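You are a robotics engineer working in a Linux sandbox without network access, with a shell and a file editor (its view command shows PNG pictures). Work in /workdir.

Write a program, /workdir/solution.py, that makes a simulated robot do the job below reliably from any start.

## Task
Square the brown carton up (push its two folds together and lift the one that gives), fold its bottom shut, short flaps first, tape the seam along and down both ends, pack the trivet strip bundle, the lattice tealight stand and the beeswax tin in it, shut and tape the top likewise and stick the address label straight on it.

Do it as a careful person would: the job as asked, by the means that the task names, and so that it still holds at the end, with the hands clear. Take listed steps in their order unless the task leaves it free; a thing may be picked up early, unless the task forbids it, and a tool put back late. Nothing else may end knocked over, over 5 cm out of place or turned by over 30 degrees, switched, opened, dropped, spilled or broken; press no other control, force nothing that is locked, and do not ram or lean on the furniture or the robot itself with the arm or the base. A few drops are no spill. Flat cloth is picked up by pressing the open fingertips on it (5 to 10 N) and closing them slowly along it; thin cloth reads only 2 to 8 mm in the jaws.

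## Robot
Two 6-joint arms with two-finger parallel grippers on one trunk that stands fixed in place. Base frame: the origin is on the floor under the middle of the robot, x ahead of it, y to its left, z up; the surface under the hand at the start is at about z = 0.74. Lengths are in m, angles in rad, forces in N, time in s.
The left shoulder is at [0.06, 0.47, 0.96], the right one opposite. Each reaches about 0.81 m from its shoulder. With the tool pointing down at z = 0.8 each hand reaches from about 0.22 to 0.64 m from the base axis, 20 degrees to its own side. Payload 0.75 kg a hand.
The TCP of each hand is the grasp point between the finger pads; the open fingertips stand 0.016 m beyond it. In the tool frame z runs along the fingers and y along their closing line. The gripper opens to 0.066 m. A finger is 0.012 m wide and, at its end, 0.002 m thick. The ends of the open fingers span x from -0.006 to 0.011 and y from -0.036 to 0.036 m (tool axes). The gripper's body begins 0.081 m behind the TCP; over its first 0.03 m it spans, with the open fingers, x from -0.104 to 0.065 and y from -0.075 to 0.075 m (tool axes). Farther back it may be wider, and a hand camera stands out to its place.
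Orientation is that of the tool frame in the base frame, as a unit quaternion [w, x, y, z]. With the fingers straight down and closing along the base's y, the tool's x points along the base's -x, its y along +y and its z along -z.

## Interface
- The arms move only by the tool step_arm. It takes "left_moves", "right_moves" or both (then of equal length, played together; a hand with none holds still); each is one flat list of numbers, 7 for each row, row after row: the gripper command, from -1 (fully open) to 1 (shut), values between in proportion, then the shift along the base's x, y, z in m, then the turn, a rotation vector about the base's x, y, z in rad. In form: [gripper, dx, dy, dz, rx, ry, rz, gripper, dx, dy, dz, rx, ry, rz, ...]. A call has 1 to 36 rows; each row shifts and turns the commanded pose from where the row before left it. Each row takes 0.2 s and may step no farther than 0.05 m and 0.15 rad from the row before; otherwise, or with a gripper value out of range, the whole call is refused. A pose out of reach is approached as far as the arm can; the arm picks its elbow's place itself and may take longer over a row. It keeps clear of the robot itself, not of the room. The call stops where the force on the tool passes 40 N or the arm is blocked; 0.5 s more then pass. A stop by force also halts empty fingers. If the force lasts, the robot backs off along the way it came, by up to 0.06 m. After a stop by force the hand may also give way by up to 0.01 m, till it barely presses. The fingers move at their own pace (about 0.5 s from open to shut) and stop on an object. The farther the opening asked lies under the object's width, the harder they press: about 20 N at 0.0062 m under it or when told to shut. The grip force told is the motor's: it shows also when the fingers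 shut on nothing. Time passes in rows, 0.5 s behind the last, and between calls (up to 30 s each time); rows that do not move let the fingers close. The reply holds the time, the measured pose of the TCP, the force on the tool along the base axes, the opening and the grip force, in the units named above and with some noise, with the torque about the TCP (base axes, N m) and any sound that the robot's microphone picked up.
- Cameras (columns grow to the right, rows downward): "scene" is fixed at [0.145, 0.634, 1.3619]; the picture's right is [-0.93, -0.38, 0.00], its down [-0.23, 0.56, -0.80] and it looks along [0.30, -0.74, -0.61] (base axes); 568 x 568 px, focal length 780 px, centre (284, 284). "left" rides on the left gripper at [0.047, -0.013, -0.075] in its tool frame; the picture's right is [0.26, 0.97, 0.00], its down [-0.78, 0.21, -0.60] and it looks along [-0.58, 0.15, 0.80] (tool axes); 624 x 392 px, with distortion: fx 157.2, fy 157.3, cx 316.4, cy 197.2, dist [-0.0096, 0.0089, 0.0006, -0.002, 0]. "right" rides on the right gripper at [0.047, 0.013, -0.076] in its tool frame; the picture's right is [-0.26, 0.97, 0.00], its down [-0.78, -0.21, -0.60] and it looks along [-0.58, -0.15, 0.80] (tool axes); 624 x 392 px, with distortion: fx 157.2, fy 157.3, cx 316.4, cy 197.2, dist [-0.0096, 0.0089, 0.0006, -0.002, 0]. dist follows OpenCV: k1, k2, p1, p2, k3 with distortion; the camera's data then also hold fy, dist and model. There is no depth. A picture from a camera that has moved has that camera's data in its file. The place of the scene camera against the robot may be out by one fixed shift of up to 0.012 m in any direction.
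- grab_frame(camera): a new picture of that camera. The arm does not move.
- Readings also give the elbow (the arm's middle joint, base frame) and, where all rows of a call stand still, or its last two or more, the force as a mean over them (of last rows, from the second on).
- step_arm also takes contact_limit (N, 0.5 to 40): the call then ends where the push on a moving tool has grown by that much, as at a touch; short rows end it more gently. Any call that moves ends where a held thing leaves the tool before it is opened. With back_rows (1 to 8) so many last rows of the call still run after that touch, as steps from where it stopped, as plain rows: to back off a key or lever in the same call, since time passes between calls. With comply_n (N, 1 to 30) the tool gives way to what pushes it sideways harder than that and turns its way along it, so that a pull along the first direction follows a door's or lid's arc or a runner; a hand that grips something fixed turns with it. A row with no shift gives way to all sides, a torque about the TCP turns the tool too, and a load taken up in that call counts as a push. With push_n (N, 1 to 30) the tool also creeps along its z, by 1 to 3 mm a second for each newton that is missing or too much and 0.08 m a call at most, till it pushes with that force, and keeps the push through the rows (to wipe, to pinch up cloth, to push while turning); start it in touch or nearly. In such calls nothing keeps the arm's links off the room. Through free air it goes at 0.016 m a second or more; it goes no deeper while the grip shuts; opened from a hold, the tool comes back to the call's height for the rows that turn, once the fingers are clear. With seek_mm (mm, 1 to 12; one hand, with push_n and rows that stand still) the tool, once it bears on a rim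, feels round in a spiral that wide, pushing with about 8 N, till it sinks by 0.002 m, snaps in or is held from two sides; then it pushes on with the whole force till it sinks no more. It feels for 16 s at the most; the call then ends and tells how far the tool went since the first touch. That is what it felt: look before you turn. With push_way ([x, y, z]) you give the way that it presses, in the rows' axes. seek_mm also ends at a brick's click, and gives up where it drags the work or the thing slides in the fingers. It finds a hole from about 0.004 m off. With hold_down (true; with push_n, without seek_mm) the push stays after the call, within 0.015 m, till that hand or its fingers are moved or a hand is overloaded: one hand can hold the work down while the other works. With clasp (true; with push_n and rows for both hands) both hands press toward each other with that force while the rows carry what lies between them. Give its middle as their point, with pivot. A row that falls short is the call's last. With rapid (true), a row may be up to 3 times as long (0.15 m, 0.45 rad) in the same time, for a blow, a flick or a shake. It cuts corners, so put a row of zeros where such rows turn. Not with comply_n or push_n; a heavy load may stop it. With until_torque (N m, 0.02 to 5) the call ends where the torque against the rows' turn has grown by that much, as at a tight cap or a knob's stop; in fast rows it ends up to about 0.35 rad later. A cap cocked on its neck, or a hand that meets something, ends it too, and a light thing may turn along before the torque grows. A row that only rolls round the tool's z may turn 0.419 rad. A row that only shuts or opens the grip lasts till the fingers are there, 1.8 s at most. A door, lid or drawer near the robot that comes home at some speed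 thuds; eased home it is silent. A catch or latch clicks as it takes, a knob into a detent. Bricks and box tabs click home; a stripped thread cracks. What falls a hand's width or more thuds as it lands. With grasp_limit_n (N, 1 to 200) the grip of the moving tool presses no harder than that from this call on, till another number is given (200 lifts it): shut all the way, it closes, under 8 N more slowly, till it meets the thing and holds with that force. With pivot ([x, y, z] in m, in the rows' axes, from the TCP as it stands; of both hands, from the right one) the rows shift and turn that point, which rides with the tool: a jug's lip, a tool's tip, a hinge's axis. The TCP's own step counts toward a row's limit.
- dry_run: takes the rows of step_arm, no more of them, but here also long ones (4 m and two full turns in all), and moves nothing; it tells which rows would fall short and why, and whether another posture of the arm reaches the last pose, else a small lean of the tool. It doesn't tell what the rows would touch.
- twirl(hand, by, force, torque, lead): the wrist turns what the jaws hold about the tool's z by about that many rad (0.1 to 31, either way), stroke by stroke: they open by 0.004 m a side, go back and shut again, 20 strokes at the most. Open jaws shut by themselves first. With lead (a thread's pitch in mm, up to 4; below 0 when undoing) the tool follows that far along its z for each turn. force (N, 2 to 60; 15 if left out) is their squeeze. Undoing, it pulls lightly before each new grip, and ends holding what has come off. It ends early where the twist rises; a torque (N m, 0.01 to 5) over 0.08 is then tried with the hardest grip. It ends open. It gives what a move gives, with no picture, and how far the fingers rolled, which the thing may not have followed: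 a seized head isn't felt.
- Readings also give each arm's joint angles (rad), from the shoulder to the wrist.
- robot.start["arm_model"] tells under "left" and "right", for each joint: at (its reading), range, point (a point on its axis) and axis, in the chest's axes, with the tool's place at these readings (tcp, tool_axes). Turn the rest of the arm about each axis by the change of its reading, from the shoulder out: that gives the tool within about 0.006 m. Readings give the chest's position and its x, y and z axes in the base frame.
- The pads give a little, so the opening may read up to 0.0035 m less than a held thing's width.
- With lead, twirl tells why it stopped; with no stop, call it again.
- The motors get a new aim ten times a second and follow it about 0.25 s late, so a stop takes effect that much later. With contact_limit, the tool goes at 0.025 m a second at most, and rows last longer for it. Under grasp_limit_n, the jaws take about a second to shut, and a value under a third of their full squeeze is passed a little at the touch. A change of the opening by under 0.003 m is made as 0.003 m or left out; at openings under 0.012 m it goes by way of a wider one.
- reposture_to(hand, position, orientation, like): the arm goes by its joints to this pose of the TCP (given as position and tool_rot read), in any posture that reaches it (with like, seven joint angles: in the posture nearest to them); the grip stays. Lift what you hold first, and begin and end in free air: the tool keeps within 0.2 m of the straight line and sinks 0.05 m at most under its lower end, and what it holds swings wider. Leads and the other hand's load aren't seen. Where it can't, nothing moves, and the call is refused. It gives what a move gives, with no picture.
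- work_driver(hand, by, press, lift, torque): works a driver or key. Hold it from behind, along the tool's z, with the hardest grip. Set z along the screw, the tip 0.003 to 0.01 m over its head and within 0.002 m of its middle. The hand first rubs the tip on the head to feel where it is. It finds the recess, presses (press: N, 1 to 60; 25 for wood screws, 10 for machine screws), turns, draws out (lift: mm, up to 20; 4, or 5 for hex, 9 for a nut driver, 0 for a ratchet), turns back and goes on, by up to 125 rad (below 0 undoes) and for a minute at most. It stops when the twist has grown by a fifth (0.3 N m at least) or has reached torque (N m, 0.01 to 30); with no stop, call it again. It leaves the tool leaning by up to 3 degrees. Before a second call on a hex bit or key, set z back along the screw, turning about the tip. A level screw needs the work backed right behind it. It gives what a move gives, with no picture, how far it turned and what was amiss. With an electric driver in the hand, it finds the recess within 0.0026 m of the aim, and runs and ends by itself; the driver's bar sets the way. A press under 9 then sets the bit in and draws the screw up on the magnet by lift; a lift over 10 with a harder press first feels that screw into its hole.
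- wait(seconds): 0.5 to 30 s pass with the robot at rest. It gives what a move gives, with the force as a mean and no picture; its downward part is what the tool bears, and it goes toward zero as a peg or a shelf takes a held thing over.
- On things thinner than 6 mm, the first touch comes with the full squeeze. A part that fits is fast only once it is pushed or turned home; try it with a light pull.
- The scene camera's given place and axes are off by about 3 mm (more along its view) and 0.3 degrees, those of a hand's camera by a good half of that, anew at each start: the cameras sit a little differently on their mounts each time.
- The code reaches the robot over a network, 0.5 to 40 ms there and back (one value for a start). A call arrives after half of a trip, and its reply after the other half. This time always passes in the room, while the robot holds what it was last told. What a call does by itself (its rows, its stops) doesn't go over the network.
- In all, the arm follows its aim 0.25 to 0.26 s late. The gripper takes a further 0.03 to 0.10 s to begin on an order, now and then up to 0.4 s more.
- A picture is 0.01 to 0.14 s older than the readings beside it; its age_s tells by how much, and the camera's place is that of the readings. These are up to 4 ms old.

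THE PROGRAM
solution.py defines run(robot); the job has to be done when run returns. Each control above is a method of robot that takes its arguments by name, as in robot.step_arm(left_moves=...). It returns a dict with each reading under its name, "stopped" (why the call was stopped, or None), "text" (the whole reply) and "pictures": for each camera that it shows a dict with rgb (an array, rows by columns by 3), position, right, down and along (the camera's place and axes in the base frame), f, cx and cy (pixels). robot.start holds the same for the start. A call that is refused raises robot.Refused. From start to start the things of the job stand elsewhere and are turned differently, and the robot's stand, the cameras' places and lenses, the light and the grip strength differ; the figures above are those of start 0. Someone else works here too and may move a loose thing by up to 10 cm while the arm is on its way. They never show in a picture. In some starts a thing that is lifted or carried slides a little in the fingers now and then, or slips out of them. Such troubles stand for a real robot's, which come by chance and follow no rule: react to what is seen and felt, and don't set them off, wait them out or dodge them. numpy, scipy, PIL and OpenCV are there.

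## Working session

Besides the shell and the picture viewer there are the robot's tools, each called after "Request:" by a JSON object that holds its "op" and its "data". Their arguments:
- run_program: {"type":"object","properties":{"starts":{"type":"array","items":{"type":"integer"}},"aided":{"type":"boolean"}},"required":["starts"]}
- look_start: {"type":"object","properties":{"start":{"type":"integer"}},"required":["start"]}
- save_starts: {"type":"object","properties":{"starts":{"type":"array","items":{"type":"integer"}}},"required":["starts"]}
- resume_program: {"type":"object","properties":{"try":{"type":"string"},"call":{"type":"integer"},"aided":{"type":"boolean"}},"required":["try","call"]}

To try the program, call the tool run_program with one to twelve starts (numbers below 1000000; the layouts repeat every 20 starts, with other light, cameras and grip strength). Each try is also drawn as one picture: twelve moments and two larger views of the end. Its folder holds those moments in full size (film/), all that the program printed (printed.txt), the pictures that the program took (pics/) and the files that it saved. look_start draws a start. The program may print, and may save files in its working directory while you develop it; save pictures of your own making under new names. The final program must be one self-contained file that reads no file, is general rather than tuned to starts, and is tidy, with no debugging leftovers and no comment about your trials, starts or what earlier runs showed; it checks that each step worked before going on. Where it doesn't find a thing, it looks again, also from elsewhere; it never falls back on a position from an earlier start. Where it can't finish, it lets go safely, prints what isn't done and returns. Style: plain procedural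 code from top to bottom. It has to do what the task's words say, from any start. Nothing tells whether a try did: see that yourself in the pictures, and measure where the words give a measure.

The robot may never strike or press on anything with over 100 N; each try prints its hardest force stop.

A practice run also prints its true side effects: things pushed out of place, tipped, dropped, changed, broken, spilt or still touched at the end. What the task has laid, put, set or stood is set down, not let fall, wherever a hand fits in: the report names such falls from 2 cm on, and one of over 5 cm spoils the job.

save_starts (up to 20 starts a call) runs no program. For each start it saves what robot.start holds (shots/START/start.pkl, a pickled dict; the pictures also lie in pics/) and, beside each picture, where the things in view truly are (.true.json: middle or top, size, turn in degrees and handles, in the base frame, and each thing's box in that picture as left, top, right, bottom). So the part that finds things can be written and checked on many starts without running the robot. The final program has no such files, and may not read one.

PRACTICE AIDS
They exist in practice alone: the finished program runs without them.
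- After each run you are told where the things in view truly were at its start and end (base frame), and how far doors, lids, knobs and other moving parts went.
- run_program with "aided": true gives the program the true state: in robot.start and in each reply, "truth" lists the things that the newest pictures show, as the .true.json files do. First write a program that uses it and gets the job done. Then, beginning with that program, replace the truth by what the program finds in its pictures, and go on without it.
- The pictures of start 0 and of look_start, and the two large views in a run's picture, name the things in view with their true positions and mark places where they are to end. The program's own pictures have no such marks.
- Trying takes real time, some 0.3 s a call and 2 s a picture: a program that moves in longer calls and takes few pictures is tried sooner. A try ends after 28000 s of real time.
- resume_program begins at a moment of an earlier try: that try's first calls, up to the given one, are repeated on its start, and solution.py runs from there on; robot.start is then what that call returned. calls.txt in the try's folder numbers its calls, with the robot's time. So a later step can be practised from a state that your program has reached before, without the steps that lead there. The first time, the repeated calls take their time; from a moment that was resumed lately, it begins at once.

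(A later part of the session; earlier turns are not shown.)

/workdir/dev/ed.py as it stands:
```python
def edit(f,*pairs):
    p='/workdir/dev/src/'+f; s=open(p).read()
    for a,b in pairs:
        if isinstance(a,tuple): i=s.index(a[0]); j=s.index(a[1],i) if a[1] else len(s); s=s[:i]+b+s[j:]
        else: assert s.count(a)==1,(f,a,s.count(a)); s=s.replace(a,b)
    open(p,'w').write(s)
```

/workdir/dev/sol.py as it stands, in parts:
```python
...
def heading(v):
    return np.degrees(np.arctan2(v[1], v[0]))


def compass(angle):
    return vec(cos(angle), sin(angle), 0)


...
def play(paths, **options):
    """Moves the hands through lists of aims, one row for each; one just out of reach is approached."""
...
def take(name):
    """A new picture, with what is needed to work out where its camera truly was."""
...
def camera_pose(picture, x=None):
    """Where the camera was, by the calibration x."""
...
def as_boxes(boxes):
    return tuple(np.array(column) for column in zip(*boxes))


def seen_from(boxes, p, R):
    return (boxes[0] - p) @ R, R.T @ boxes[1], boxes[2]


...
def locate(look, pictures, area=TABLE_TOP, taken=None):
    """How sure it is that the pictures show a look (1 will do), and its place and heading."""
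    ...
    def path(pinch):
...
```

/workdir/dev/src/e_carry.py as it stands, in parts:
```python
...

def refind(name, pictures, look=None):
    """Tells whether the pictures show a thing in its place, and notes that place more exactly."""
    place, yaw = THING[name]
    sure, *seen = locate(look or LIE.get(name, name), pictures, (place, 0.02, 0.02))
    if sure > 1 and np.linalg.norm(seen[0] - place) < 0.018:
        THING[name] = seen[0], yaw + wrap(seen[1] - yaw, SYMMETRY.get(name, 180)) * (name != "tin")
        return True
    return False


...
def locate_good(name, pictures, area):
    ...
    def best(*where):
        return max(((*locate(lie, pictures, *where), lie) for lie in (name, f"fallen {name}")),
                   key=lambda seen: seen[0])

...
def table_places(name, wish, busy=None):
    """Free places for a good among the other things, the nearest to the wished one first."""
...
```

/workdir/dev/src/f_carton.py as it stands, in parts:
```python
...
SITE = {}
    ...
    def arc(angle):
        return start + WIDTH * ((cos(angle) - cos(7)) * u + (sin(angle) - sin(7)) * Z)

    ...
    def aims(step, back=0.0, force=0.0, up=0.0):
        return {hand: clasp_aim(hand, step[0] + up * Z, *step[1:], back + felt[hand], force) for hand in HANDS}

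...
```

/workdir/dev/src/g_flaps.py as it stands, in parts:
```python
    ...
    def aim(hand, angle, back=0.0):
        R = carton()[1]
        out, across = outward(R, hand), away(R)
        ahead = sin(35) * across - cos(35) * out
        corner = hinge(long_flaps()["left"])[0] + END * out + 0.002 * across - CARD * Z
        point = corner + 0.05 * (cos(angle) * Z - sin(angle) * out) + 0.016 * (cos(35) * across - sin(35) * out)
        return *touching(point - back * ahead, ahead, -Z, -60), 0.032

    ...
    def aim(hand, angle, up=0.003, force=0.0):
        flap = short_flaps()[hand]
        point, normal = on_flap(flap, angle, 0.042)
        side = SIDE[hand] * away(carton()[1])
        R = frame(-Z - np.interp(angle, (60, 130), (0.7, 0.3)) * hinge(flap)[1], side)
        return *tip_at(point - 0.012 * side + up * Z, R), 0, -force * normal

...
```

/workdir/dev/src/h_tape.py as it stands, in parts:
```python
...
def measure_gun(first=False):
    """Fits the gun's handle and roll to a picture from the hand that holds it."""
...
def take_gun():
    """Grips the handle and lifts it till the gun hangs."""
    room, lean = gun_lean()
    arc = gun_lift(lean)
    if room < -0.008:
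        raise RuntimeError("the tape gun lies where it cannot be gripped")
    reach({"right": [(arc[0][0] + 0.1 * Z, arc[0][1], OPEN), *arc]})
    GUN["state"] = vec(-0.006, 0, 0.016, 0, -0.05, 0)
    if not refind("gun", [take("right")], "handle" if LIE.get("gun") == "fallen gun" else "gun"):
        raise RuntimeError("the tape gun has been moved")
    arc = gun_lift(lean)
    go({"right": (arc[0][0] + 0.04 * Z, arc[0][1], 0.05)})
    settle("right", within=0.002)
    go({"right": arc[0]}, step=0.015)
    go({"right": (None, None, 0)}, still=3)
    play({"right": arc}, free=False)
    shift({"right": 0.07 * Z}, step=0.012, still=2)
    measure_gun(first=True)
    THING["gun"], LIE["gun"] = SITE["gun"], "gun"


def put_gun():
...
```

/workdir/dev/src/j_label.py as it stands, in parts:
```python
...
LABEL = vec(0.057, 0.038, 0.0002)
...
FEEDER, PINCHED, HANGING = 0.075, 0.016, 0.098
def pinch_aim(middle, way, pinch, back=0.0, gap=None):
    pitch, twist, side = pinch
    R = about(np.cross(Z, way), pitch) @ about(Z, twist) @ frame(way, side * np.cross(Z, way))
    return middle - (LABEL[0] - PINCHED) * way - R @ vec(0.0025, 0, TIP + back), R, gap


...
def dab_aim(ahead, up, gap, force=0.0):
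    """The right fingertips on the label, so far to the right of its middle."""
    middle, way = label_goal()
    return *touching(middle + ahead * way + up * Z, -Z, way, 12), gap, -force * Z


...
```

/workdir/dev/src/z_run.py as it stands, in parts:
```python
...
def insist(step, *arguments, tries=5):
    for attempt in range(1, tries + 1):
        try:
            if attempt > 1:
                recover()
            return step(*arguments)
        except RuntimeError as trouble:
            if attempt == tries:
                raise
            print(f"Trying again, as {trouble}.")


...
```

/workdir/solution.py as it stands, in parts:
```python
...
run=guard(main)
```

```bash
cd /workdir; cat > /tmp/e1.py <<'EOF'
import sys; sys.path.insert(0,'/workdir/dev')
from ed import edit
edit('h_tape.py',
('''    GUN["state"] = vec(-0.006, 0, 0.016, 0, -0.05, 0)
    if not refind("gun", [take("right")], "handle" if LIE.get("gun") == "fallen gun" else "gun"):
''','''    upturned = LIE.get("gun") == "fallen gun"
    GUN["state"] = vec(0.01, 0, 0.015, 0, 0.12, 0) if upturned else vec(-0.006, 0, 0.016, 0, -0.05, 0)
    if not refind("gun", [take("right")], "handle" if upturned else "gun", within=0.03):
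'''),
('''    measure_gun(first=True)
    THING["gun"], LIE["gun"] = SITE["gun"], "gun"
''','''    THING["gun"], LIE["gun"] = SITE["gun"], "gun"
    measure_gun(first=True)
'''))
edit('e_carry.py',
('def refind(name, pictures, look=None):','def refind(name, pictures, look=None, within=0.018):'),
('pictures, (place, 0.02, 0.02))\n    if sure > 1 and np.linalg.norm(seen[0] - place) < 0.018:','pictures, (place, within + 0.002, within + 0.002))\n    if sure > 1 and np.linalg.norm(seen[0] - place) < within:'))
EOF
python3 /tmp/e1.py; dev/build; cat dev/src/f_carton.py dev/src/g_flaps.py
```

```text
# ---------------------------------------------------------------- erecting the carton

SITE = {}
USUAL_SPOT = vec(0.32, -0.17, 0)
ON_FLAPS = TABLE + HINGE[0] + FLAP
ON_BOTTOM = TABLE + LID
CLASP_GAP, CLASP_SHIFT, CLASP_FORCE = 0.032, 0.048, 11


def outward(R, hand):
    """The direction out of that end of the carton which is nearer to a hand."""
    return R[:, 0] * np.sign(R[1, 0]) * SIDE[hand]


def fold_tool(R, hand):
    return frame(-cos(38) * Z - sin(38) * outward(R, hand), -X)


def clasp_aim(hand, p, R, grip, back=0.0, force=0.0):
    """Open fingertips on an end wall. The grip is (place, camera's side, lean) in the carton's axes."""
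    out, side = outward(R, hand), R @ grip[1]
    lean = grip[2] + np.clip(np.degrees(SIDE[hand] * side[1]), -8, 8)
    return *touching(p + R @ grip[0] + (END + back) * out, -out, side, lean), CLASP_GAP, -force * out


def away(R):
    """The level direction across the carton, away from the robot."""
    return unit(np.cross(outward(R, "left"), Z))


def roll_path(p, R, rising, end, offset, camera, lean=0):
    """The carton's poses, each with its grip, as it is lifted, rolled a quarter and set down."""
    turn = wrap(90 - heading(R[:, 0]), 180)
    path = [(p, R, (offset @ R, camera @ R, 0))]
    for t in np.linspace(0, 1, 16):
        axes = about(Z, t * turn) @ about(np.cross(rising, Z), 90 * t) @ R
        path.append((level(p + t * (end - p)) + 0.9 * Z, axes, (offset @ R, camera @ R, t * lean)))
    return path + [(end, *path[-1][1:])]


def onto_flaps(p, R, corner, spot):
    middle = level(p + CLASP_SHIFT / np.tan(np.radians(corner)) * R[:, 0]) + (TABLE + FLANK) * Z
    return roll_path(middle, R, -R[:, 2], spot + ON_FLAPS * Z, CLASP_SHIFT * Z, R[:, 2])


def onto_side(p, R, _, spot):
    return roll_path(p, R, away(R), spot + (TABLE + FLANK) * Z, CLASP_SHIFT * away(R), -Z)


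def onto_bottom(p, R, _, spot):
    return roll_path(p, R, R[:, 2], spot + ON_BOTTOM * Z, CLASP_SHIFT * Z + 0.033 * R[:, 2], -R[:, 2], -12)


def drag_path(hand, p, R, goal, turn, alone=False):
    """The aims of fingertips that press on the flat carton as it slides to a goal and turns."""
    spot, side, gap = NIL, -away(R), OPEN
    if not alone:
        side, gap = outward(R, hand), 0.03
        spot = (0.155 if hand == "left" else 0.085) * side
        spot += np.clip(0.28 - (p + spot)[0], -0.035, 0.04) * away(R)
    return [(*touching(level(p + t * (goal - p)) + about(Z, t * turn) @ spot + (TABLE + 0.009) * Z,
                       -Z, about(Z, t * turn) @ side, 14 if hand == "left" else 0), gap) for t in np.linspace(0, 1, 15)]


def plan_site():
    """Chooses where to open and to work the carton; gives the boxes that must then be free."""
    p, R, _, _ = carton()
    fixed = obstacles("carton", *GOODS)
    goods = [outline(body(name, *THING[name])) for name in GOODS]

    def clasps(*steps):
        return [(hand, *clasp_aim(hand, *step, back)[:2])
                for step in steps for hand in HANDS for back in (0, 0.02)]

    def opening_needs(place, turn):
        axes = lying(90 * np.sign(R[1, 0]) + turn)
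        poses = clasps(onto_flaps(place - WIDTH / 2 * axes[:, 0], axes, 90, place)[0])
        poses += [(hand, *tip_at(place + TABLE * Z + far * outward(axes, hand), fold_tool(axes, hand)))
                  for hand in HANDS for far in (0.175, 0.195)]
        poses.append(("left", *drag_path("left", place, R, place + vec(0.01, -0.01, 0), 0)[-1][:2]))
        bent = place - 0.12 * axes[:, 0] + (TABLE + 0.053) * Z
        there = place + p[2] * Z
        slid = [blend(a, b, t) for a, b in (((p, R), (there, R)), ((there, R), (there, axes)), ((p, R), (there, axes)))
                for t in (0.5, 1)]
        return poses, [*zip(*carton_boxes(bent, axes, 135, np.zeros(8)))] + [
            (*step, vec(LENGTH + WIDTH, 0.01, 2 * (HINGE[0] + FLAP)) / 2) for step in slid]

    def working_needs(place, _):
        first = onto_side(place + ON_FLAPS * Z, frame(-Z, Y), 90, place)
        second = onto_bottom(*first[-1][:2], 90, place)
        sizes = [(yaw, vec(2 * END + 0.03, 2 * FLANK + 0.01, 0.1)) for yaw in range(0, 180, 20)]
        sizes.append((90, vec(2 * END + 0.01, 2 * (HINGE[0] + FLAP) + 0.01, 0.1)))
        return clasps(first[0], first[-1], second[0], second[-1]), [
            box for spot in (place, USUAL_SPOT) for yaw, size in sizes
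            for box in moved([block(NIL, size)], spot + TABLE * Z, about(Z, yaw))]

    def best(needs, usual, shifts, turns):
        rated = []
        for x, y, turn in itertools.product((0.32, 0.31), usual + shifts, turns):
            poses, boxes = needs(vec(x, y, 0), turn)
            room = min(hand_room(*aim, fixed) if postures(hand, *aim) else -1 for hand, *aim in poses)
            boxes += [box for _, *aim in poses for box in moved(hand_boxes(CLASP_GAP), *aim)]
            in_the_way = sum(clearance(points, as_boxes(boxes)) < 0.005 for points in goods)
            cost = (400 * max(0.006 - room, 0) + 0.8 * in_the_way
                    + 12 * abs(y - usual) + 30 * (0.32 - x) + 0.15 * abs(turn))
            rated.append((cost, (vec(x, y, 0), turn), boxes))
        return min(rated, key=lambda r: r[0])[1:]

    (SITE["spot"], _), working = best(working_needs, USUAL_SPOT[1], np.arange(-0.01, 0.07, 0.01), [0])
    SITE["flat"], unfolding = best(opening_needs, -0.21, np.arange(-0.04, 0.17, 0.02), (0, -8))
    return as_boxes(working + unfolding)


def drag():
    """Slides the flat carton under the fingertips to where it is to be opened; turning it takes both hands."""
    goal, slant = SITE["flat"]
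    for attempt in range(6):
        p, R, _, _ = carton()
        turn = wrap(90 + slant - heading(R[:, 0]), 180)
        if np.abs(level(p) - goal).max() < 0.008 + 0.001 * attempt and abs(turn) < 3 + attempt:
            return
        paths = both(drag_path, p, R, goal, turn)
        if abs(turn) < 3 or best_posture("left", paths["left"])[0] < 0:
            paths, turn = {"right": drag_path("right", p, R, goal, 0, alone=True)}, 0
            go_home("left")
        reach({hand: [(*overhead(hand, *aims[0][:2]), OPEN)] + aims for hand, aims in paths.items()})
        look(*paths, slide=0.003)
        if np.linalg.norm(carton()[0] - p) > 0.01:
            continue
        go({hand: (aims[0][0] + 0.015 * Z, *aims[0][1:]) for hand, aims in paths.items()})
        go({hand: (*aims[0], -3 * Z) for hand, aims in paths.items()}, step=0.006, free=False)
        felt = {hand: lag(hand) * Z for hand in paths}
        play({hand: [(point + felt[hand], *rest, -8 * Z) for point, *rest in aims[:1] + aims]
              for hand, aims in paths.items()}, free=False)
        went = level(np.mean([lag(hand) for hand in paths], axis=0))
        shift(dict.fromkeys(paths, 0.01 * Z), step=0.006, free=False)
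        go({hand: (*overhead(hand, *aims[-1][:2]), OPEN) for hand, aims in paths.items()})
        expect(goal + went + p[2] * Z, about(Z, turn) @ R)
        look(*paths, slide=0.012, yaw=5)
    raise RuntimeError("the flat carton would not slide into place")


def open_folds():
    """Pushes the two folds together, lifts the one that gives and bends it well past square."""
    def beside(hand, back, z, push=NIL):
        return *tip_at(level(carton()[0]) + (0.175 + back) * outward(carton()[1], hand) + z * Z, tools[hand]), 0, push

    def squeeze(back, force, lift=0.0):
        return {anchor: beside(anchor, back, height[anchor], force * u - 1.5 * Z),
                lifter: beside(lifter, back - 0.002, height[lifter] + lift, -force * u)}

    def arc(angle):
        return start + WIDTH * ((cos(angle) - cos(7)) * u + (sin(angle) - sin(7)) * Z)

    drag()
    p, R, _, _ = carton()
    u = unit(level(R[:, 0]))
    anchor, lifter = HANDS if u[1] < 0 else HANDS[::-1]
    tools = {hand: fold_tool(R, hand) for hand in HANDS}
    reach({hand: [(*beside(hand, 0.04, TABLE + 0.13)[:2], OPEN), beside(hand, 0, TABLE)] for hand in HANDS})
    look(slide=0.002, yaw=0.5)
    if np.linalg.norm(carton()[0] - p) > 0.015:
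        raise RuntimeError("the flat carton has been moved")
    for up in (0.034, 0.022, 0.011):
        go(both(beside, 0.018, TABLE + up))
    go(both(beside, 0.015, TABLE - 0.003, -2.5 * Z), step=0.005, free=False)
    touch = {hand: fingertips(hand)[2] for hand in HANDS}
    height = {anchor: touch[anchor] + 0.001, lifter: touch[lifter] + 0.006}
    for _ in range(7):
        go(both(beside, 0.016, TABLE + 0.02), step=0.01, free=False)
        go(squeeze(0.016, 0), step=0.005, free=False)
        go(squeeze(0.001, 2), step=0.004, free=False)
        too_high = {anchor: max(fingertips(anchor)[2] - touch[anchor] - 0.001, 0),
                    lifter: fingertips(lifter)[2] - touch[lifter] - 0.006}
        print('   height',[(h,((fingertips(h)[2]-touch[h])*1000).round(1),round(touch[h],4),LINK['reading'][h+'_force'][2]) for h in HANDS])
        if max(map(abs, too_high.values())) < 0.0009:
            break
        height = {hand: height[hand] - 0.8 * too_high[hand] for hand in HANDS}
    for force, lift in ((10, 0), (14, 0.012)):
        go(squeeze(0.001, force, lift), step=0.004, still=2 * (lift > 0))
        print('   fold',force,[(h,((fingertips(h)[2]-touch[h])*1000).round(1),((pose(h)[0]-ARM[h]['p'])@u*1000).round(1)) for h in HANDS])
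    base, start = pose(anchor)[0], pose(lifter)[0]
    if (base - ARM[anchor]["p"] - start + ARM[lifter]["p"]) @ u > 0.02:
        raise RuntimeError("the fingers slid off the fold")
    for angle, force in ((12, 10), (20, 7), (35, 5), (50, 4), (65, 3), (80, 3)):
        push = force * unit(arc(angle) - base)
        go({anchor: (base, None, None, push - 4 * Z), lifter: (arc(angle), None, None, -push)}, step=0.008)
        print('   arc',angle,[(h,((pose(h)[0]-ARM[h]['p'])*1000).round(0)) for h in HANDS])
    go({lifter: (arc(88), None, None, -u - 7 * Z)}, step=0.008)
    go({anchor: (base - 0.03 * u + 0.03 * Z,)})
    go({anchor: (base - 0.12 * u + 0.2 * Z, None, OPEN)})
    play({lifter: [(arc(angle), None, None, -u - np.interp(angle, (100, 120), (7, 4)) * Z) for angle in range(90, 136, 3)]})
    call("wait", seconds=3)
    play({lifter: [(arc(angle) + 0.015 * Z,) for angle in np.arange(130, 74, -5)]}, free=False)
    go({lifter: (ARM[lifter]["p"] + 0.06 * u + 0.08 * Z, None, OPEN)}, step=0.02)
    expect(level(p) - WIDTH / 2 * (1 - cos(83)) * u + (TABLE + CARD + WIDTH / 2 * sin(83)) * Z, corner=83)
    look(unless=(p, R, 2), slide=0.01, yaw=3, corner=5, rise=0.001, flaps=dict.fromkeys(range(8), 1))


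def roll_over(plan, top):
    """Clasps the carton by its ends and rolls it as a plan says, so that its top faces the given way."""
    def aims(step, back=0.0, force=0.0, up=0.0):
        return {hand: clasp_aim(hand, step[0] + up * Z, *step[1:], back + felt[hand], force) for hand in HANDS}

    if carton()[1][:, 2] @ top > 0.7:
        return
    felt = dict.fromkeys(HANDS, 0)
    path = plan(*carton()[:3], SITE["spot"])
    reach({hand: [(*aims(path[0], 0.07, up=0.1)[hand][:2], OPEN)] + [aims(step)[hand] for step in path] for hand in HANDS})
    go({hand: (*aim[:2], OPEN) for hand, aim in aims(path[0], 0.06, up=0.05).items()})
    look(slide=0.002, yaw=0.5, corner=0.5)
    path = plan(*carton()[:3], SITE["spot"])
    go(aims(path[0], 0.025, up=0.03))
    go(aims(path[0], 0.02))
    settle(*HANDS, within=0.002)
    go(aims(path[0], -0.008), step=0.006, free=False)
    felt = {hand: (pose(hand)[0] - ARM[hand]["p"]) @ outward(path[0][1], hand) - 0.008 for hand in HANDS}
    print('   felt',felt)
    go(aims(path[0], force=CLASP_FORCE))
    go(aims(path[1], force=CLASP_FORCE), step=0.015)
    play({hand: [aims(step, force=CLASP_FORCE)[hand] for step in path[2:-1]] for hand in HANDS})
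    print('   held',[(h,((pose(h)[0]-ARM[h]['p'])*1000).round(0)) for h in HANDS])
    before = carton()
    expect(*path[-1][:2])
    go(aims(path[-1], force=CLASP_FORCE, up=0.015), step=0.015)
    go(aims(path[-1], force=CLASP_FORCE, up=-0.003), step=0.005)
    go(aims(path[-1], 0.02), step=0.01, free=False)
    go(aims(path[-1], 0.025, up=0.03))
    go({hand: (*aim[:2], OPEN) for hand, aim in aims(path[-1], 0.08, up=0.1).items()})
    look(unless=before, slide=0.008, yaw=3, corner=4, rise=0.001, flaps=dict.fromkeys(range(8), 1.5))


# ---------------------------------------------------------------- folding the flaps

def hinge(flap):
    """The middle of a flap's hinge and the way out of its wall."""
    p, R, corner, _ = carton()
    middles, axes, _ = carton_boxes(p, R, corner, np.zeros(8))
    return middles[flap + 4] - FLAP / 2 * axes[flap + 4][:, 1], unit(level(axes[flap + 4][:, 2]))


def upper_flap(way):
    """The number of the flap that stands on the wall which faces that way."""
    return max(upper_flaps(), key=lambda flap: hinge(flap)[1] @ way)


def short_flaps():
    return {hand: upper_flap(SIDE[hand] * Y) for hand in HANDS}


def long_flaps():
    return {hand: upper_flap(-SIDE[hand] * X) for hand in HANDS}


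def on_flap(flap, angle, radius):
    """A point in a flap that is bent by an angle, and the way out of its outer face."""
    middle, out = hinge(flap)
    return middle + radius * (cos(angle) * Z - sin(angle) * out), cos(angle) * out + sin(angle) * Z


def approach(plan, back=0.08, **doubts):
    """Brings the open hands behind the first poses of their plans, and looks at the carton."""
    plans = {}
    for hand in HANDS:
        aims = plan(hand)
        p, R = aims[0][:2]
        far = next((far for far in np.arange(back, 0, -0.01) if postures(hand, p - (far + 0.01) * R[:, 2], R)), 0)
        plans[hand] = [(p - far * R[:, 2], R, OPEN), *aims]
    reach(plans)
    look(**doubts)


def check_flaps(flaps, low, high):
    angles = carton()[3][list(flaps)]
    if angles.min() < low or angles.max() > high:
        raise RuntimeError(f"flaps rest at {angles.round()} degrees, not between {low} and {high}")


def start_short_flaps():
    """Bends the short flaps with the near corners held between the fingers, so the tube stays square."""
    def aim(hand, angle, back=0.0):
        R = carton()[1]
        out, across = outward(R, hand), away(R)
        ahead = sin(35) * across - cos(35) * out
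        corner = hinge(long_flaps()["left"])[0] + END * out + 0.002 * across - CARD * Z
        point = corner + 0.05 * (cos(angle) * Z - sin(angle) * out) + 0.016 * (cos(35) * across - sin(35) * out)
        return *touching(point - back * ahead, ahead, -Z, -60), 0.032

    approach(lambda hand: [aim(hand, 0, 0.03), aim(hand, 90)], slide=0.002, yaw=0.5, corner=0.5)
    go(both(aim, 0, 0.025))
    settle(*HANDS, within=0.002)
    angles = [*range(0, 91, 6), *range(80, 19, -10)]
    play({hand: [aim(hand, 0, back) for back in (0.016, 0.008)] + [aim(hand, a) for a in angles] for hand in HANDS},
         free=False)
    go(both(aim, 15, 0.04), step=0.01)
    expect(flaps=dict.fromkeys(short_flaps().values(), 43))
    doubt(0.006, 2, 3, dict.fromkeys(short_flaps().values(), 5))


def crease_short_flaps():
    """Presses the short flaps far into the carton and holds them there, so that they stay down."""
    def aim(hand, angle, up=0.003, force=0.0):
        flap = short_flaps()[hand]
        point, normal = on_flap(flap, angle, 0.042)
        side = SIDE[hand] * away(carton()[1])
        R = frame(-Z - np.interp(angle, (60, 130), (0.7, 0.3)) * hinge(flap)[1], side)
        return *tip_at(point - 0.012 * side + up * Z, R), 0, -force * normal

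    approach(lambda hand: [aim(hand, 0, 0.04), aim(hand, 90), aim(hand, 140)], 0.03, slide=0.001)
    first = min(carton()[3][flap] for flap in short_flaps().values()) - 20
    go(both(aim, first, 0.04))
    go(both(aim, first))
    settle(*HANDS, within=0.002)
    play({hand: [aim(hand, a, force=np.interp(a, (first + 15, 100), (0, 5))) for a in np.linspace(first, 138, 16)]
          for hand in HANDS}, free=False)
    print('   short',[(ARM[h]['push'].round(1),((pose(h)[0]-ARM[h]['p'])*1000).round(0)) for h in HANDS])
    go(both(aim, 138, -0.001, 7))
    print('   short',[(ARM[h]['push'].round(1),((pose(h)[0]-ARM[h]['p'])*1000).round(0)) for h in HANDS])
    call("wait", seconds=30)
    play({hand: [aim(hand, a, 0.006, (a - 80) / 18) for a in (125, 110, 95, 80)] + [aim(hand, 40, 0.06)]
          for hand in HANDS}, free=False)
    go({hand: (*aim(hand, 40, 0.08)[:2], OPEN) for hand in HANDS})
    expect(flaps=dict.fromkeys(short_flaps().values(), 84))
    look(corner=2, flaps=dict.fromkeys(short_flaps().values(), 4))
    check_flaps(short_flaps().values(), 77, 110)


def turn_carton(flap):
    """Turns the carton clockwise till a flap faces left, with two corners caged between the fingers."""
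    def to_go():
        return wrap(90 - heading(hinge(flap)[1]))

    def there():
        return abs(to_go()) < 7 and np.linalg.norm(level(carton()[0]) - goal) < 0.012

    def aim(hand, t, back=0.0, up=0.0):
        p, R, corner, _ = carton()
        ahead = (t - 1) * to_go()
        out = compass(90 * SIDE[hand] - 45 + ahead)
        fold = max(folds(corner) @ (about(Z, t * to_go()) @ R).T, key=lambda fold: fold @ out)
        lean = sin(40) * compass(95 + ahead / 3) + cos(40) * Z if hand == "left" else sin(20) * out + cos(20) * Z
        tool = frame(-lean, out)
        point = p + t * level(goal - p) + level(fold) + (0.01 + back - 0.024 * np.hypot(*tool[:2, 1])) * out
        return *tip_at(point + (0.029 + up - 0.024 * abs(tool[2, 1])) * Z - 0.0025 * tool[:, 0], tool), 0.048

    goal = SITE["spot"] + 0.015 * X * (flap % 2 == 0)
    for _ in range(3):
        if there():
            return
        approach(lambda hand: [aim(hand, 0, 0.016, 0.04)] + [aim(hand, t) for t in np.linspace(0, 1, 8)], slide=0.001)
        go(both(aim, 0, 0.016, 0.04))
        settle(*HANDS, within=0.002)
        go(both(aim, 0, 0.012), step=0.015)
        play({hand: [aim(hand, 0, 0.006)] + [aim(hand, t) for t in np.linspace(0, 1.02, 24)] + [aim(hand, 1, 0.012)]
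              for hand in HANDS}, free=False)
        go(both(aim, 1, 0.025, 0.05))
        go({hand: (*aim(hand, 1, 0.045, 0.08)[:2], OPEN) for hand in HANDS})
        expect(goal + carton()[0][2] * Z, about(Z, to_go()) @ carton()[1])
        look(slide=0.006, yaw=4, corner=1)
    if not there():
        raise RuntimeError("the carton would not turn")


def crease_long_flaps():
    """Pushes the long flaps, which now face the arms, past the short ones and presses them flat."""
    def aim(hand, angle, back=0.0, up=0.0, force=0.0):
        flap = upper_flap(SIDE[hand] * Y)
        point, normal = on_flap(flap, angle, np.interp(angle, (0, 45, 70), (0.045, 0.052, 0.044)))
        R = frame(-Z - hinge(flap)[1], Z)
        return point + (0.002 + back) * normal + up * Z - R @ vec(0.004, 0, TIP), R, OPEN, -force * normal

    def bent():
        flap = upper_flap(Y)
        height = np.mean([fingertips(hand)[2] for hand in HANDS]) - hinge(flap)[0][2]
        apart = (fingertips("left") - fingertips("right")) @ hinge(flap)[1]
        return np.degrees(np.arctan2(FLANK + 0.003 - apart / 2, height))

    approach(lambda hand: [aim(hand, 0, 0.025), aim(hand, 96)], slide=0.001)
    first = min(carton()[3][upper_flaps()[:2]])
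    go(both(aim, first, 0.018))
    settle(*HANDS, within=0.002)
    for angle in np.linspace(first, 45, 9):
        go(both(aim, angle, force=np.interp(angle, (first, first + 15), (0, 5))), step=0.005, free=False)
        print('   long',round(angle),round(bent()),[((pose(h)[0]-ARM[h]['p'])*1000).round(0) for h in HANDS])
    for force in range(7, 20, 2):
        if bent() > 35:
            break
        go(both(aim, 45, force=force), still=2)
        print('   force',force,round(bent()),[((pose(h)[0]-ARM[h]['p'])*1000).round(0) for h in HANDS])
    for angle in (55,70,85,96):
        go(both(aim, angle, force=5), step=0.01)
        print('   long',angle,round(bent()),[((pose(h)[0]-ARM[h]['p'])*1000).round(0) for h in HANDS])
    if bent() < 78:
        raise RuntimeError("the long flaps would not go down")
    call("wait", seconds=20)
    play({hand: [aim(hand, a, up=0.008) for a in (85, 70, 55, 40)] + [aim(hand, 30, 0.02, 0.04)] for hand in HANDS}, free=False)
    expect(flaps=dict(zip(upper_flaps(), (52, 52, 86, 86))))
    doubt(0.008, 3, 2, dict.fromkeys(upper_flaps(), 4))
```

```bash
cd /workdir; cat dev/src/i_pack.py dev/src/j_label.py; sed -n 296,318p dev/src/c_vision.py; cat /tmp/main_solution.py; cat dev/build
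```

```text
# ---------------------------------------------------------------- packing

SLOTS = {"trivet": ((0.02, 0.023), (-0.02, 0.023), (-0.026, 0.023), (0.02, 0.02), (-0.02, 0.02)),
         "tin": ((-0.04, -0.036), (-0.036, -0.036)), "stand": ((0.028, -0.035), (0.033, -0.035))}


def finger_at(hand, point):
    """Shut fingertips by a long flap, a little to the left of the given point, where both arms reach."""
    slant = 0.15 * hinge(long_flaps()[hand])[1] - (0.7 if hand == "left" else -0.4) * seamwise()
    return *tip_at(point - 0.04 * seamwise(), frame(-Z - slant, Z + 0.5 * SIDE[hand] * X)), 0


def lever(aim, angles, force):
    """Leads the long flaps through the angles, each hand pushing as hard as its flap turns out to need."""
    forces = dict.fromkeys(HANDS, force)
    for angle in angles:
        ways = {hand: np.sign(angles[0] - angles[-1]) * on_flap(long_flaps()[hand], angle, 0)[1] for hand in HANDS}
        go({hand: (*aim(hand, angle), forces[hand] * ways[hand]) for hand in HANDS}, step=0.004, free=False)
        for hand in HANDS:
            forces[hand] = np.clip(forces[hand] - ways[hand] @ lag(hand) / softness(hand, ways[hand]), 0, 10)
        print('   lever',round(angle),[(round(forces[h],1),(lag(h)*1000).round(0)) for h in HANDS])


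def splay():
    """Bends the long flaps outward and holds them there, so that a hand fits in between."""
    def aim(hand, angle, back=0.0, up=0.0):
        point, normal = on_flap(long_flaps()[hand], max(angle, -88) if hand == "left" else angle, 0.054)
        return finger_at(hand, point - (0.004 + back) * normal + up * Z)

    approach(lambda hand: [aim(hand, 0, 0.015, 0.04), aim(hand, -100)], 0.05, slide=0.001)
    first = max(carton()[3][upper_flaps()[:2]])
    go(both(aim, first, 0.018, 0.04))
    go(both(aim, first, 0.018), step=0.015)
    settle(*HANDS, within=0.002)
    go(both(aim, first), step=0.006, free=False)
    lever(aim, np.linspace(first, -100, 16)[1:], 1.5)
    call("wait", seconds=30)
    play({hand: [(*aim(hand, a, 0.002), (a + 55) / 15 * Z) for a in range(-95, -54, 8)]
          + [aim(hand, -40, 0.015, up) for up in (0.01, 0.04)] for hand in HANDS}, free=False)
    go({hand: (*aim(hand, -40, 0.015, 0.07)[:2], OPEN) for hand in HANDS})
    expect(flaps=dict(zip(long_flaps().values(), (-54, -62))))
    look(slide=0.006, yaw=3, flaps=dict.fromkeys(long_flaps().values(), 6))
    check_flaps(long_flaps().values(), -90, -38)


def unsplay():
    """Lifts the long flaps by their free edges and bends them back until they lean out only a little."""
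    def aim(hand, angle, back=0.0, up=0.0):
        flap = long_flaps()[hand]
        angle = max(angle, carton()[3][flap])
        out = 0.006 + back + 0.018 * sin(max(angle, 0))
        return finger_at(hand, on_flap(flap, angle, FLAP)[0] + out * hinge(flap)[1] + (up - 0.016) * Z)

    if carton()[3][upper_flaps()[:2]].max() > -1:
        splay()
    first = min(carton()[3][upper_flaps()[:2]])
    approach(lambda hand: [aim(hand, first, 0.012, 0.04), aim(hand, 30)], 0.05, slide=0.001)
    go(both(aim, first, 0.012, 0.04))
    go(both(aim, first, 0.012), step=0.015)
    settle(*HANDS, within=0.002)
    go(both(aim, first), step=0.006, free=False)
    lever(aim, np.linspace(first, 9, 12)[1:], 0)
    go(both(aim, -10, 0.01), step=0.006, free=False)
    go({hand: (*aim(hand, -10, 0.012, 0.06)[:2], OPEN) for hand in HANDS})
    expect(flaps=dict.fromkeys(long_flaps().values(), -10))
    look(slide=0.004, yaw=3, flaps=dict.fromkeys(long_flaps().values(), 6))
    check_flaps(long_flaps().values(), -25, -1)


def slots(name):
    """The free ones of a good's usual places in the carton, or else any that are free."""
    def free(offsets):
        places = [(level(p) + along * seamwise() + across * away(R) + FLOOR * Z, heading(seamwise()))
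                  for along, across in offsets]
        return [(place, yaw) for place, yaw in places
                if clearance(outline(body(name, place + 0.008 * Z, yaw)), boxes) > 0.003]

    (p, R, _, _), boxes = carton(), obstacles(name)
    anywhere = itertools.product(np.linspace(-0.06, 0.06, 7), (-0.036, -0.018, 0, 0.018, 0.036))
    return free(SLOTS[name]) or free(sorted(anywhere, key=lambda offset: np.hypot(*vec(*offset) - SLOTS[name][0])))


def stepping_stones(name):
    """Places on the table from where the right hand can carry a good into the carton."""
    boxes = obstacles(name)
    landings = {lean: sorted((g for slot in slots(name) for g in grasps("right", name, *slot, lean, boxes)),
                             key=lambda g: -g[0]) for lean in LEANS}
    near = itertools.islice(table_places(name, level(carton()[0]) + vec(-0.05, 0.2, 0)), 80)
    usable = (place for place in near if any(
        route("right", name, place, grasps("right", name, *place, lean, boxes), ends, boxes)[0] > 0.0045
        for lean, ends in landings.items() if ends))
    return itertools.islice(usable, 12)


def pack():
    """Sets the goods down side by side on the carton's floor, the trivet first if it can be."""
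    def pack_one(name):
        if not carry(name, lambda: slots(name)) and not in_carton(THING[name][0]):
            if bring(name, lambda: stepping_stones(name)):
                carry(name, lambda: slots(name))
        return in_carton(THING[name][0])

    go_home(*HANDS)
    for _ in SLOTS:
        waiting = [name for name in SLOTS if not in_carton(THING[name][0])]
        if waiting and not any(pack_one(name) for name in waiting):
            raise RuntimeError(f"the {waiting[0]} cannot be brought into the carton")


# ---------------------------------------------------------------- the label
# A place of the label is its middle and the direction away from the end that is pinched.
# A pinch is the pitch and the twist of the left hand against it, and the side of the camera.

LABEL = vec(0.057, 0.038, 0.0002)
PINCHES = list(itertools.product((20, 24), (0, -12, -24, -36), (1, -1)))
FEEDER, PINCHED, HANGING = 0.075, 0.016, 0.098


def pinch_aim(middle, way, pinch, back=0.0, gap=None):
    pitch, twist, side = pinch
    R = about(np.cross(Z, way), pitch) @ about(Z, twist) @ frame(way, side * np.cross(Z, way))
    return middle - (LABEL[0] - PINCHED) * way - R @ vec(0.0025, 0, TIP + back), R, gap


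def label_goal():
    return on_seam(0, 0) + 0.027 * away(carton()[1]), seamwise()


def dab_aim(ahead, up, gap, force=0.0):
    """The right fingertips on the label, so far to the right of its middle."""
    middle, way = label_goal()
    return *touching(middle + ahead * way + up * Z, -Z, way, 12), gap, -force * Z


def take_label():
    """Pinches the end that stands out of the feeder and brings the label over the carton.

    Gives the pinch, and how the label lies in it.
    """
    def path(pinch):
        (place, yaw), (goal, along) = THING["label"], label_goal()
        middle, way = place + (TABLE + FEEDER) * Z, compass(yaw)
        free = middle - 0.02 * way + 0.11 * Z
        steps = [(middle - 0.03 * way + 0.09 * Z, way), (middle - 0.03 * way, way), (middle, way),
                 (middle - 0.015 * way + 0.015 * Z, way), (middle - 0.025 * way + 0.05 * Z, way)]
        steps += [(free + t * level(goal - free), compass(yaw + t * (heading(along) - yaw))) for t in np.linspace(0, 1, 20)]
        return [pinch_aim(*step, pinch) for step in steps + [(goal, along)]]

    def merit(pinch):
        room = hand_room(*path(pinch)[1][:2], obstacles("label"))
        return min(best_posture("left", path(pinch))[0], 0.15, 10 * room) + 0.002 * pinch[1]

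    go_home(*HANDS)
    for _ in range(3):
        pinch = max(PINCHES, key=merit)
        reach({"left": [(*path(pinch)[0][:2], OPEN), *path(pinch)]})
        if refind("label", [take("left")]):
            break
        search_for("label")
    else:
        raise RuntimeError("the label does not lie still")
    aims = path(pinch)
    reach({"right": [dab_aim(0.09, 0.11, OPEN), dab_aim(0.05, 0, OPEN), dab_aim(-0.05, 0, OPEN)]})
    go({"left": (*aims[1][:2], 0.024)})
    settle("left")
    go({"left": aims[2]}, step=0.01)
    go({"left": (None, None, 0)}, still=3, free=False)
    for aim in aims[3:6]:
        go({"left": aim}, step=0.008, free=False)
    play({"left": aims[6:-1]})
    picture = look("right", slide=0.002)[0]
    askew = fit_label(picture, fingertips("left") + 0.0025 * pose("left")[1][:, 0], pinch[0] + 14)
    if askew is None:
        raise RuntimeError("the label is not in the hand")
    return pinch, askew


def fit_label(picture, end, droop):
    """How far the label is shifted ahead and to the left and is turned, if the picture shows it."""
    def model(y):
        R = about(Z, heading(seamwise())) @ about(Y, droop + y[3]) @ about(Z, y[2])
        return seen_from(as_boxes([(end + R @ vec(LABEL[0] - PINCHED + y[0], y[1], 0), R, LABEL)]), *camera_pose(picture))

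    edges = edge_points(LABEL[None], 0.004)
    edges = [column[edges[1][:, 2] > 0] for column in edges]
    fit = max((fit_edges(picture, picture["white"], edges, model, np.diag(vec(0.004, 0.005, 6, 0.1 + droop / 10) ** 2))
               for _ in range(5)), key=lambda f: f["score"])
    print('   label fit',fit["y"],round(fit["share"],2))
    return fit["y"][:3] if fit["share"] > 0.5 else None


def stick_label(pinch, askew):
    """Lays the label beside the seam from its far end on, and presses it down all over."""
    def lowered(height, gap=None, back=0.0):
        middle, way = label_goal()
        end = middle + (LABEL[0] - np.sqrt(HANGING ** 2 - height ** 2)) * way + height * Z
        way = about(Z, -askew[2]) @ way
        return pinch_aim(end + (LABEL[0] - PINCHED - askew[0]) * way - askew[1] * np.cross(Z, way), way, pinch, back, gap)

    go({"left": lowered(0.064)}, step=0.01)
    settle("left")
    play({"left": [lowered(height) for height in np.linspace(0.06, 0.006, 14)]}, free=False)
    go({"right": dab_aim(0.04, 0.025, 0.04)})
    settle("right", within=0.002)
    go({"right": dab_aim(0.04, 0, 0.04, 5)}, step=0.008, still=2)
    go({"left": lowered(0.01, 0.012)}, still=2, free=False)
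    go({"left": lowered(0.01, 0.012, 0.03)}, step=0.005, free=False)
    go({"left": lowered(0.03, OPEN, 0.1)})
    for gap in (0.054, 0.02):
        play({"right": [dab_aim(ahead, up, gap, force) for ahead in np.linspace(0.047, -0.047, 6)
                        for up, force in ((0.01, 0), (0.01, 0), (0.002, 0), (0, 5), (0, 5), (0.002, 0), (0.01, 0))]}, free=False)
    go({"right": dab_aim(0.06, 0.09, OPEN)})
    picture = look("right", slide=0.002)[0]
    lie = fit_label(picture, label_goal()[0] - (LABEL[0] - PINCHED) * seamwise(), 0)
    if lie is None or abs(lie[2]) > 5:
        raise RuntimeError("the label does not lie straight")


    x = BELIEF["x"]
    now = carton()
    BELIEF["axes"], x[TURN] = now[1] if R is None else R, 0
    x[PLACE], x[CORNER] = now[0] if p is None else p, now[2] if corner is None else corner
    for flap, angle in (flaps or {}).items():
        x[FLAPS][flap] = angle


def doubt(slide=0.004, yaw=1.5, corner=0.0, flaps=None, rise=0.0005, tilt=0.2):
    """Widens the belief by how far the carton may have got from what is expected."""
    angles = [(flaps or {}).get(flap, 0.2) for flap in range(8)]
    if carton()[3][4] > 80:
        corner, angles[4:] = 0, [0.1] * 4
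    spread = vec(slide, slide, rise, *np.radians([tilt, tilt, yaw]), corner, *angles)
    BELIEF["P"][CARTON, CARTON] += np.diag(spread ** 2)


def observe(picture):
    """Improves the belief by the carton's edges in a picture, if they fit; gives the fit."""
    def relative(x):
        eye, axes = camera_pose(picture, x)
        p, R, corner, flaps = carton(x)
        return (p - eye) @ axes, axes.T @ R, np.r_[corner, flaps]
import sys; sys.path.insert(0,'/workdir/dev')
from w import *
run=guard(sol.run)
#!/bin/bash
cat /workdir/dev/src/*.py > /workdir/dev/sol.py
```

```bash
cd /workdir; cat > /tmp/e1.py <<'EOF'
import sys; sys.path.insert(0,'/workdir/dev')
from ed import edit
edit('e_carry.py',
('''        return max(((*locate(lie, pictures, *where), lie) for lie in (name, f"fallen {name}")),
''','''        return max(((*locate(lie, pictures, *where), lie) for lie in LOOKS if name in lie.split()),
'''))
edit('g_flaps.py',('(55,70,85,96)','(55, 70, 85, 96)'))
EOF
python3 /tmp/e1.py; cat > dev/final <<'EOF'
#!/usr/bin/env python3
import re,glob,subprocess
subprocess.run('/workdir/dev/build')
s=''.join(open(f).read()+'\n\n' for f in sorted(glob.glob('/workdir/dev/src/*.py')))
s=''.join(l for l in s.splitlines(True) if not l.lstrip().startswith("print('   "))
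s=re.sub(r'\n{4,}','\n\n\n',s).rstrip()+'\n'
open('/workdir/dev/final.py','w').write(s)
for k,l in enumerate(s.splitlines(),1):
    if len(l)>120: print(k,len(l),l)
EOF
chmod +x dev/final; dev/final; wc dev/final.py; python3 -m pyflakes dev/final.py 2>&1 | head; python3 -m pycodestyle --max-line-length=120 dev/final.py 2>&1 | head; grep -n "print" dev/final.py
```

```text
1369 124         return itertools.takewhile(lambda place: np.linalg.norm(place[0] - middle) < now - 0.04, table_places(name, middle))
1592 124     play({lifter: [(arc(angle), None, None, -u - np.interp(angle, (100, 120), (7, 4)) * Z) for angle in range(90, 136, 3)]})
1609 123     reach({hand: [(*aims(path[0], 0.07, up=0.1)[hand][:2], OPEN)] + [aims(step)[hand] for step in path] for hand in HANDS})
1789 128     play({hand: [aim(hand, a, up=0.008) for a in (85, 70, 55, 40)] + [aim(hand, 30, 0.02, 0.04)] for hand in HANDS}, free=False)
2216 124         steps += [(free + t * level(goal - free), compass(yaw + t * (heading(along) - yaw))) for t in np.linspace(0, 1, 20)]
2252 122         return seen_from(as_boxes([(end + R @ vec(LABEL[0] - PINCHED + y[0], y[1], 0), R, LABEL)]), *camera_pose(picture))
2267 122         return pinch_aim(end + (LABEL[0] - PINCHED - askew[0]) * way - askew[1] * np.cross(Z, way), way, pinch, back, gap)
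2280 129                         for up, force in ((0.01, 0), (0.01, 0), (0.002, 0), (0, 5), (0, 5), (0.002, 0), (0.01, 0))]}, free=False)
  2401  14265 108568 dev/final.py
python3.13: No module named pyflakes
python3.13: No module named pycodestyle
2337:            print(f"Trying again, as {trouble}.")
2398:            print(f"Stopped, as {trouble}. Not done: {', '.join(name for name, _ in STEPS[done:])}.")
```

```bash
cd /workdir; cat > /tmp/e1.py <<'EOF'
import sys; sys.path.insert(0,'/workdir/dev')
from ed import edit
edit('e_carry.py',
('''        return itertools.takewhile(lambda place: np.linalg.norm(place[0] - middle) < now - 0.04, table_places(name, middle))
''','''        return itertools.takewhile(lambda place: np.linalg.norm(place[0] - middle) < now - 0.04,
                                   table_places(name, middle))
'''))
edit('f_carton.py',
('''    play({lifter: [(arc(angle), None, None, -u - np.interp(angle, (100, 120), (7, 4)) * Z) for angle in range(90, 136, 3)]})
''','''    play({lifter: [(arc(angle), None, None, -u - np.interp(angle, (100, 120), (7, 4)) * Z)
                   for angle in range(90, 136, 3)]})
'''),
('''[aims(step)[hand] for step in path] for hand in HANDS})
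    go({hand: (*aim[:2], OPEN) for hand, aim in aims(path[0], 0.06''','''[aims(step)[hand] for step in path]
           for hand in HANDS})
    go({hand: (*aim[:2], OPEN) for hand, aim in aims(path[0], 0.06'''))
edit('g_flaps.py',
('''[aim(hand, 30, 0.02, 0.04)] for hand in HANDS}, free=False)''','''[aim(hand, 30, 0.02, 0.04)]
          for hand in HANDS}, free=False)'''))
edit('j_label.py',
('''compass(yaw + t * (heading(along) - yaw))) for t in np.linspace(0, 1, 20)]''','''compass(yaw + t * (heading(along) - yaw)))
                  for t in np.linspace(0, 1, 20)]'''),
('''        return seen_from(as_boxes([(end + R @ vec(LABEL[0] - PINCHED + y[0], y[1], 0), R, LABEL)]), *camera_pose(picture))
''','''        middle = end + R @ vec(LABEL[0] - PINCHED + y[0], y[1], 0)
        return seen_from(as_boxes([(middle, R, LABEL)]), *camera_pose(picture))
'''),
('''        return pinch_aim(end + (LABEL[0] - PINCHED - askew[0]) * way - askew[1] * np.cross(Z, way), way, pinch, back, gap)
''','''        middle = end + (LABEL[0] - PINCHED - askew[0]) * way - askew[1] * np.cross(Z, way)
        return pinch_aim(middle, way, pinch, back, gap)
'''),
('''    for gap in (0.054, 0.02):
        play({"right": [dab_aim(ahead, up, gap, force) for ahead in np.linspace(0.047, -0.047, 6)
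                        for up, force in ((0.01, 0), (0.01, 0), (0.002, 0), (0, 5), (0, 5), (0.002, 0), (0.01, 0))]}, free=False)
''','''    dab = (0.01, 0), (0.01, 0), (0.002, 0), (0, 5), (0, 5), (0.002, 0), (0.01, 0)
    for gap in (0.054, 0.02):
        play({"right": [dab_aim(ahead, up, gap, force) for ahead in np.linspace(0.047, -0.047, 6)
                        for up, force in dab]}, free=False)
'''))
edit('z_run.py',
('''        except RuntimeError as trouble:
            print(f"Stopped''','''        except Exception as trouble:
            print(f"Stopped'''))
EOF
python3 /tmp/e1.py; dev/final; cp solution.py /tmp/drop_solution.py; python3 - <<'EOF'
import ast,re
s=open('/workdir/dev/final.py').read(); t=ast.parse(s)
names=[n.name for n in t.body if isinstance(n,ast.FunctionDef)]+[x.id for n in t.body if isinstance(n,ast.Assign) for tg in n.targets for x in ast.walk(tg) if isinstance(x,ast.Name)]
print('unused',[n for n in names if len(re.findall(r'\b'+n+r'\b',s))<2])
import collections; print('dups',[n for n,c in collections.Counter(names).items() if c>1])
for f in ast.walk(t):
    if isinstance(f,ast.FunctionDef):
        st={x.id for x in ast.walk(f) if isinstance(x,ast.Name) and isinstance(x.ctx,ast.Store)}|{a.arg for a in f.args.args}; ld={x.id for x in ast.walk(f) if isinstance(x,ast.Name) and isinstance(x.ctx,ast.Load)}
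        if st-ld-{'_'}: print(f.name,st-ld-{'_'})
        sh=st&set(names)
        if sh: print('   shadows',f.name,sh)
EOF
time dev/dsum 2>&1 | tail -30
```

```text
unused ['run']
dups []
   shadows follow {'moved'}
   shadows edge_profiles {'reach', 'outline'}
   shadows search {'reach'}
   shadows refine {'reach'}
   shadows fit_edges {'reach', 'turn', 'outline'}
   shadows explain {'turn'}
   shadows brown_places {'turn'}
   shadows survey {'turn'}
   shadows best_match {'look'}
   shadows locate {'look'}
   shadows calibrate {'turn'}
   shadows find_everything {'turn'}
   shadows carry_path {'turn'}
   shadows route {'turn'}
   shadows plan_carry {'turn'}
   shadows refind {'look'}
   shadows carry {'turn'}
   shadows follow_carton {'turn'}
   shadows roll_path {'turn'}
   shadows drag_path {'turn'}
   shadows plan_site {'turn'}
   shadows drag {'turn'}
   shadows lay_gun_flat {'turn'}
   shadows opening_needs {'turn'}
   shadows best {'turn'}
   shadows plan {'turn'}
0 room[l:sta] fill[l:tri r:tri r:tin l:sta r:sta]
1 fill[l:tri r:tri r:tin r:sta]
     fill room -3r lim 0.18 r 0.59 hh 21 body 3 @fill:2403/unsplay:2147    
2 fill[l:tri r:tri r:tin l:sta r:sta]
3 room[r:sta] fill[l:tri r:tri r:tin l:sta r:sta]
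4 room[l:tri r:sta] fill[l:tin r:tin l:sta r:sta l:tri r:tri]
5 room[l:tri] fill[l:tri r:tri l:tin r:tin l:sta r:sta]
6 room[l:tin r:sta] fill[l:tin r:tin l:tri r:tri l:sta r:sta]
7 room[l:tri r:sta]
     stand room -3l lim 0.01 r 0.47 hh 201 body 69 @roll_over:1634 fill[l:tri r:tri r:tin l:sta r:sta]
8 room[l:tri r:sta] fill[r:tin l:tri r:tri l:sta r:sta]
9 room[l:sta] fill[l:tri r:tri r:tin l:sta r:sta]
10 room[l:sta l:tri] fill[l:tri r:tri l:tin r:tin l:sta r:sta]
11 room[l:tri r:tin l:sta] fill[l:tri r:tri r:tin l:sta r:sta]
12 room[l:tin]
     over room 5l lim -0.03 r 0.44 hh 199 body 73 fill[l:tri r:tri r:tin l:sta r:sta]
     fill room 17r lim 0.18 r 0.59 hh 1 body -1     
13 room[l:tri] fill[l:tri r:tri l:tin r:tin l:sta r:sta]
14 room[l:tin r:sta] fill[l:tri r:tri r:tin l:sta r:sta]
15 room[l:sta l:tin] fill[l:tri r:tri l:tin r:tin l:sta r:sta]
16 room[l:tri r:sta l:tin] fill[l:tri r:tri r:tin l:sta r:sta]
17 room[l:tri l:sta r:tin] fill[l:tri r:tri r:tin l:sta r:sta]
18 room[l:tin l:sta] fill[l:tri r:tri l:tin r:tin l:sta r:sta]
19 room[r:sta] fill[l:tri r:tri r:tin l:sta r:sta]
real	3m28.061s
user	6m48.756s
sys	0m1.172s
```

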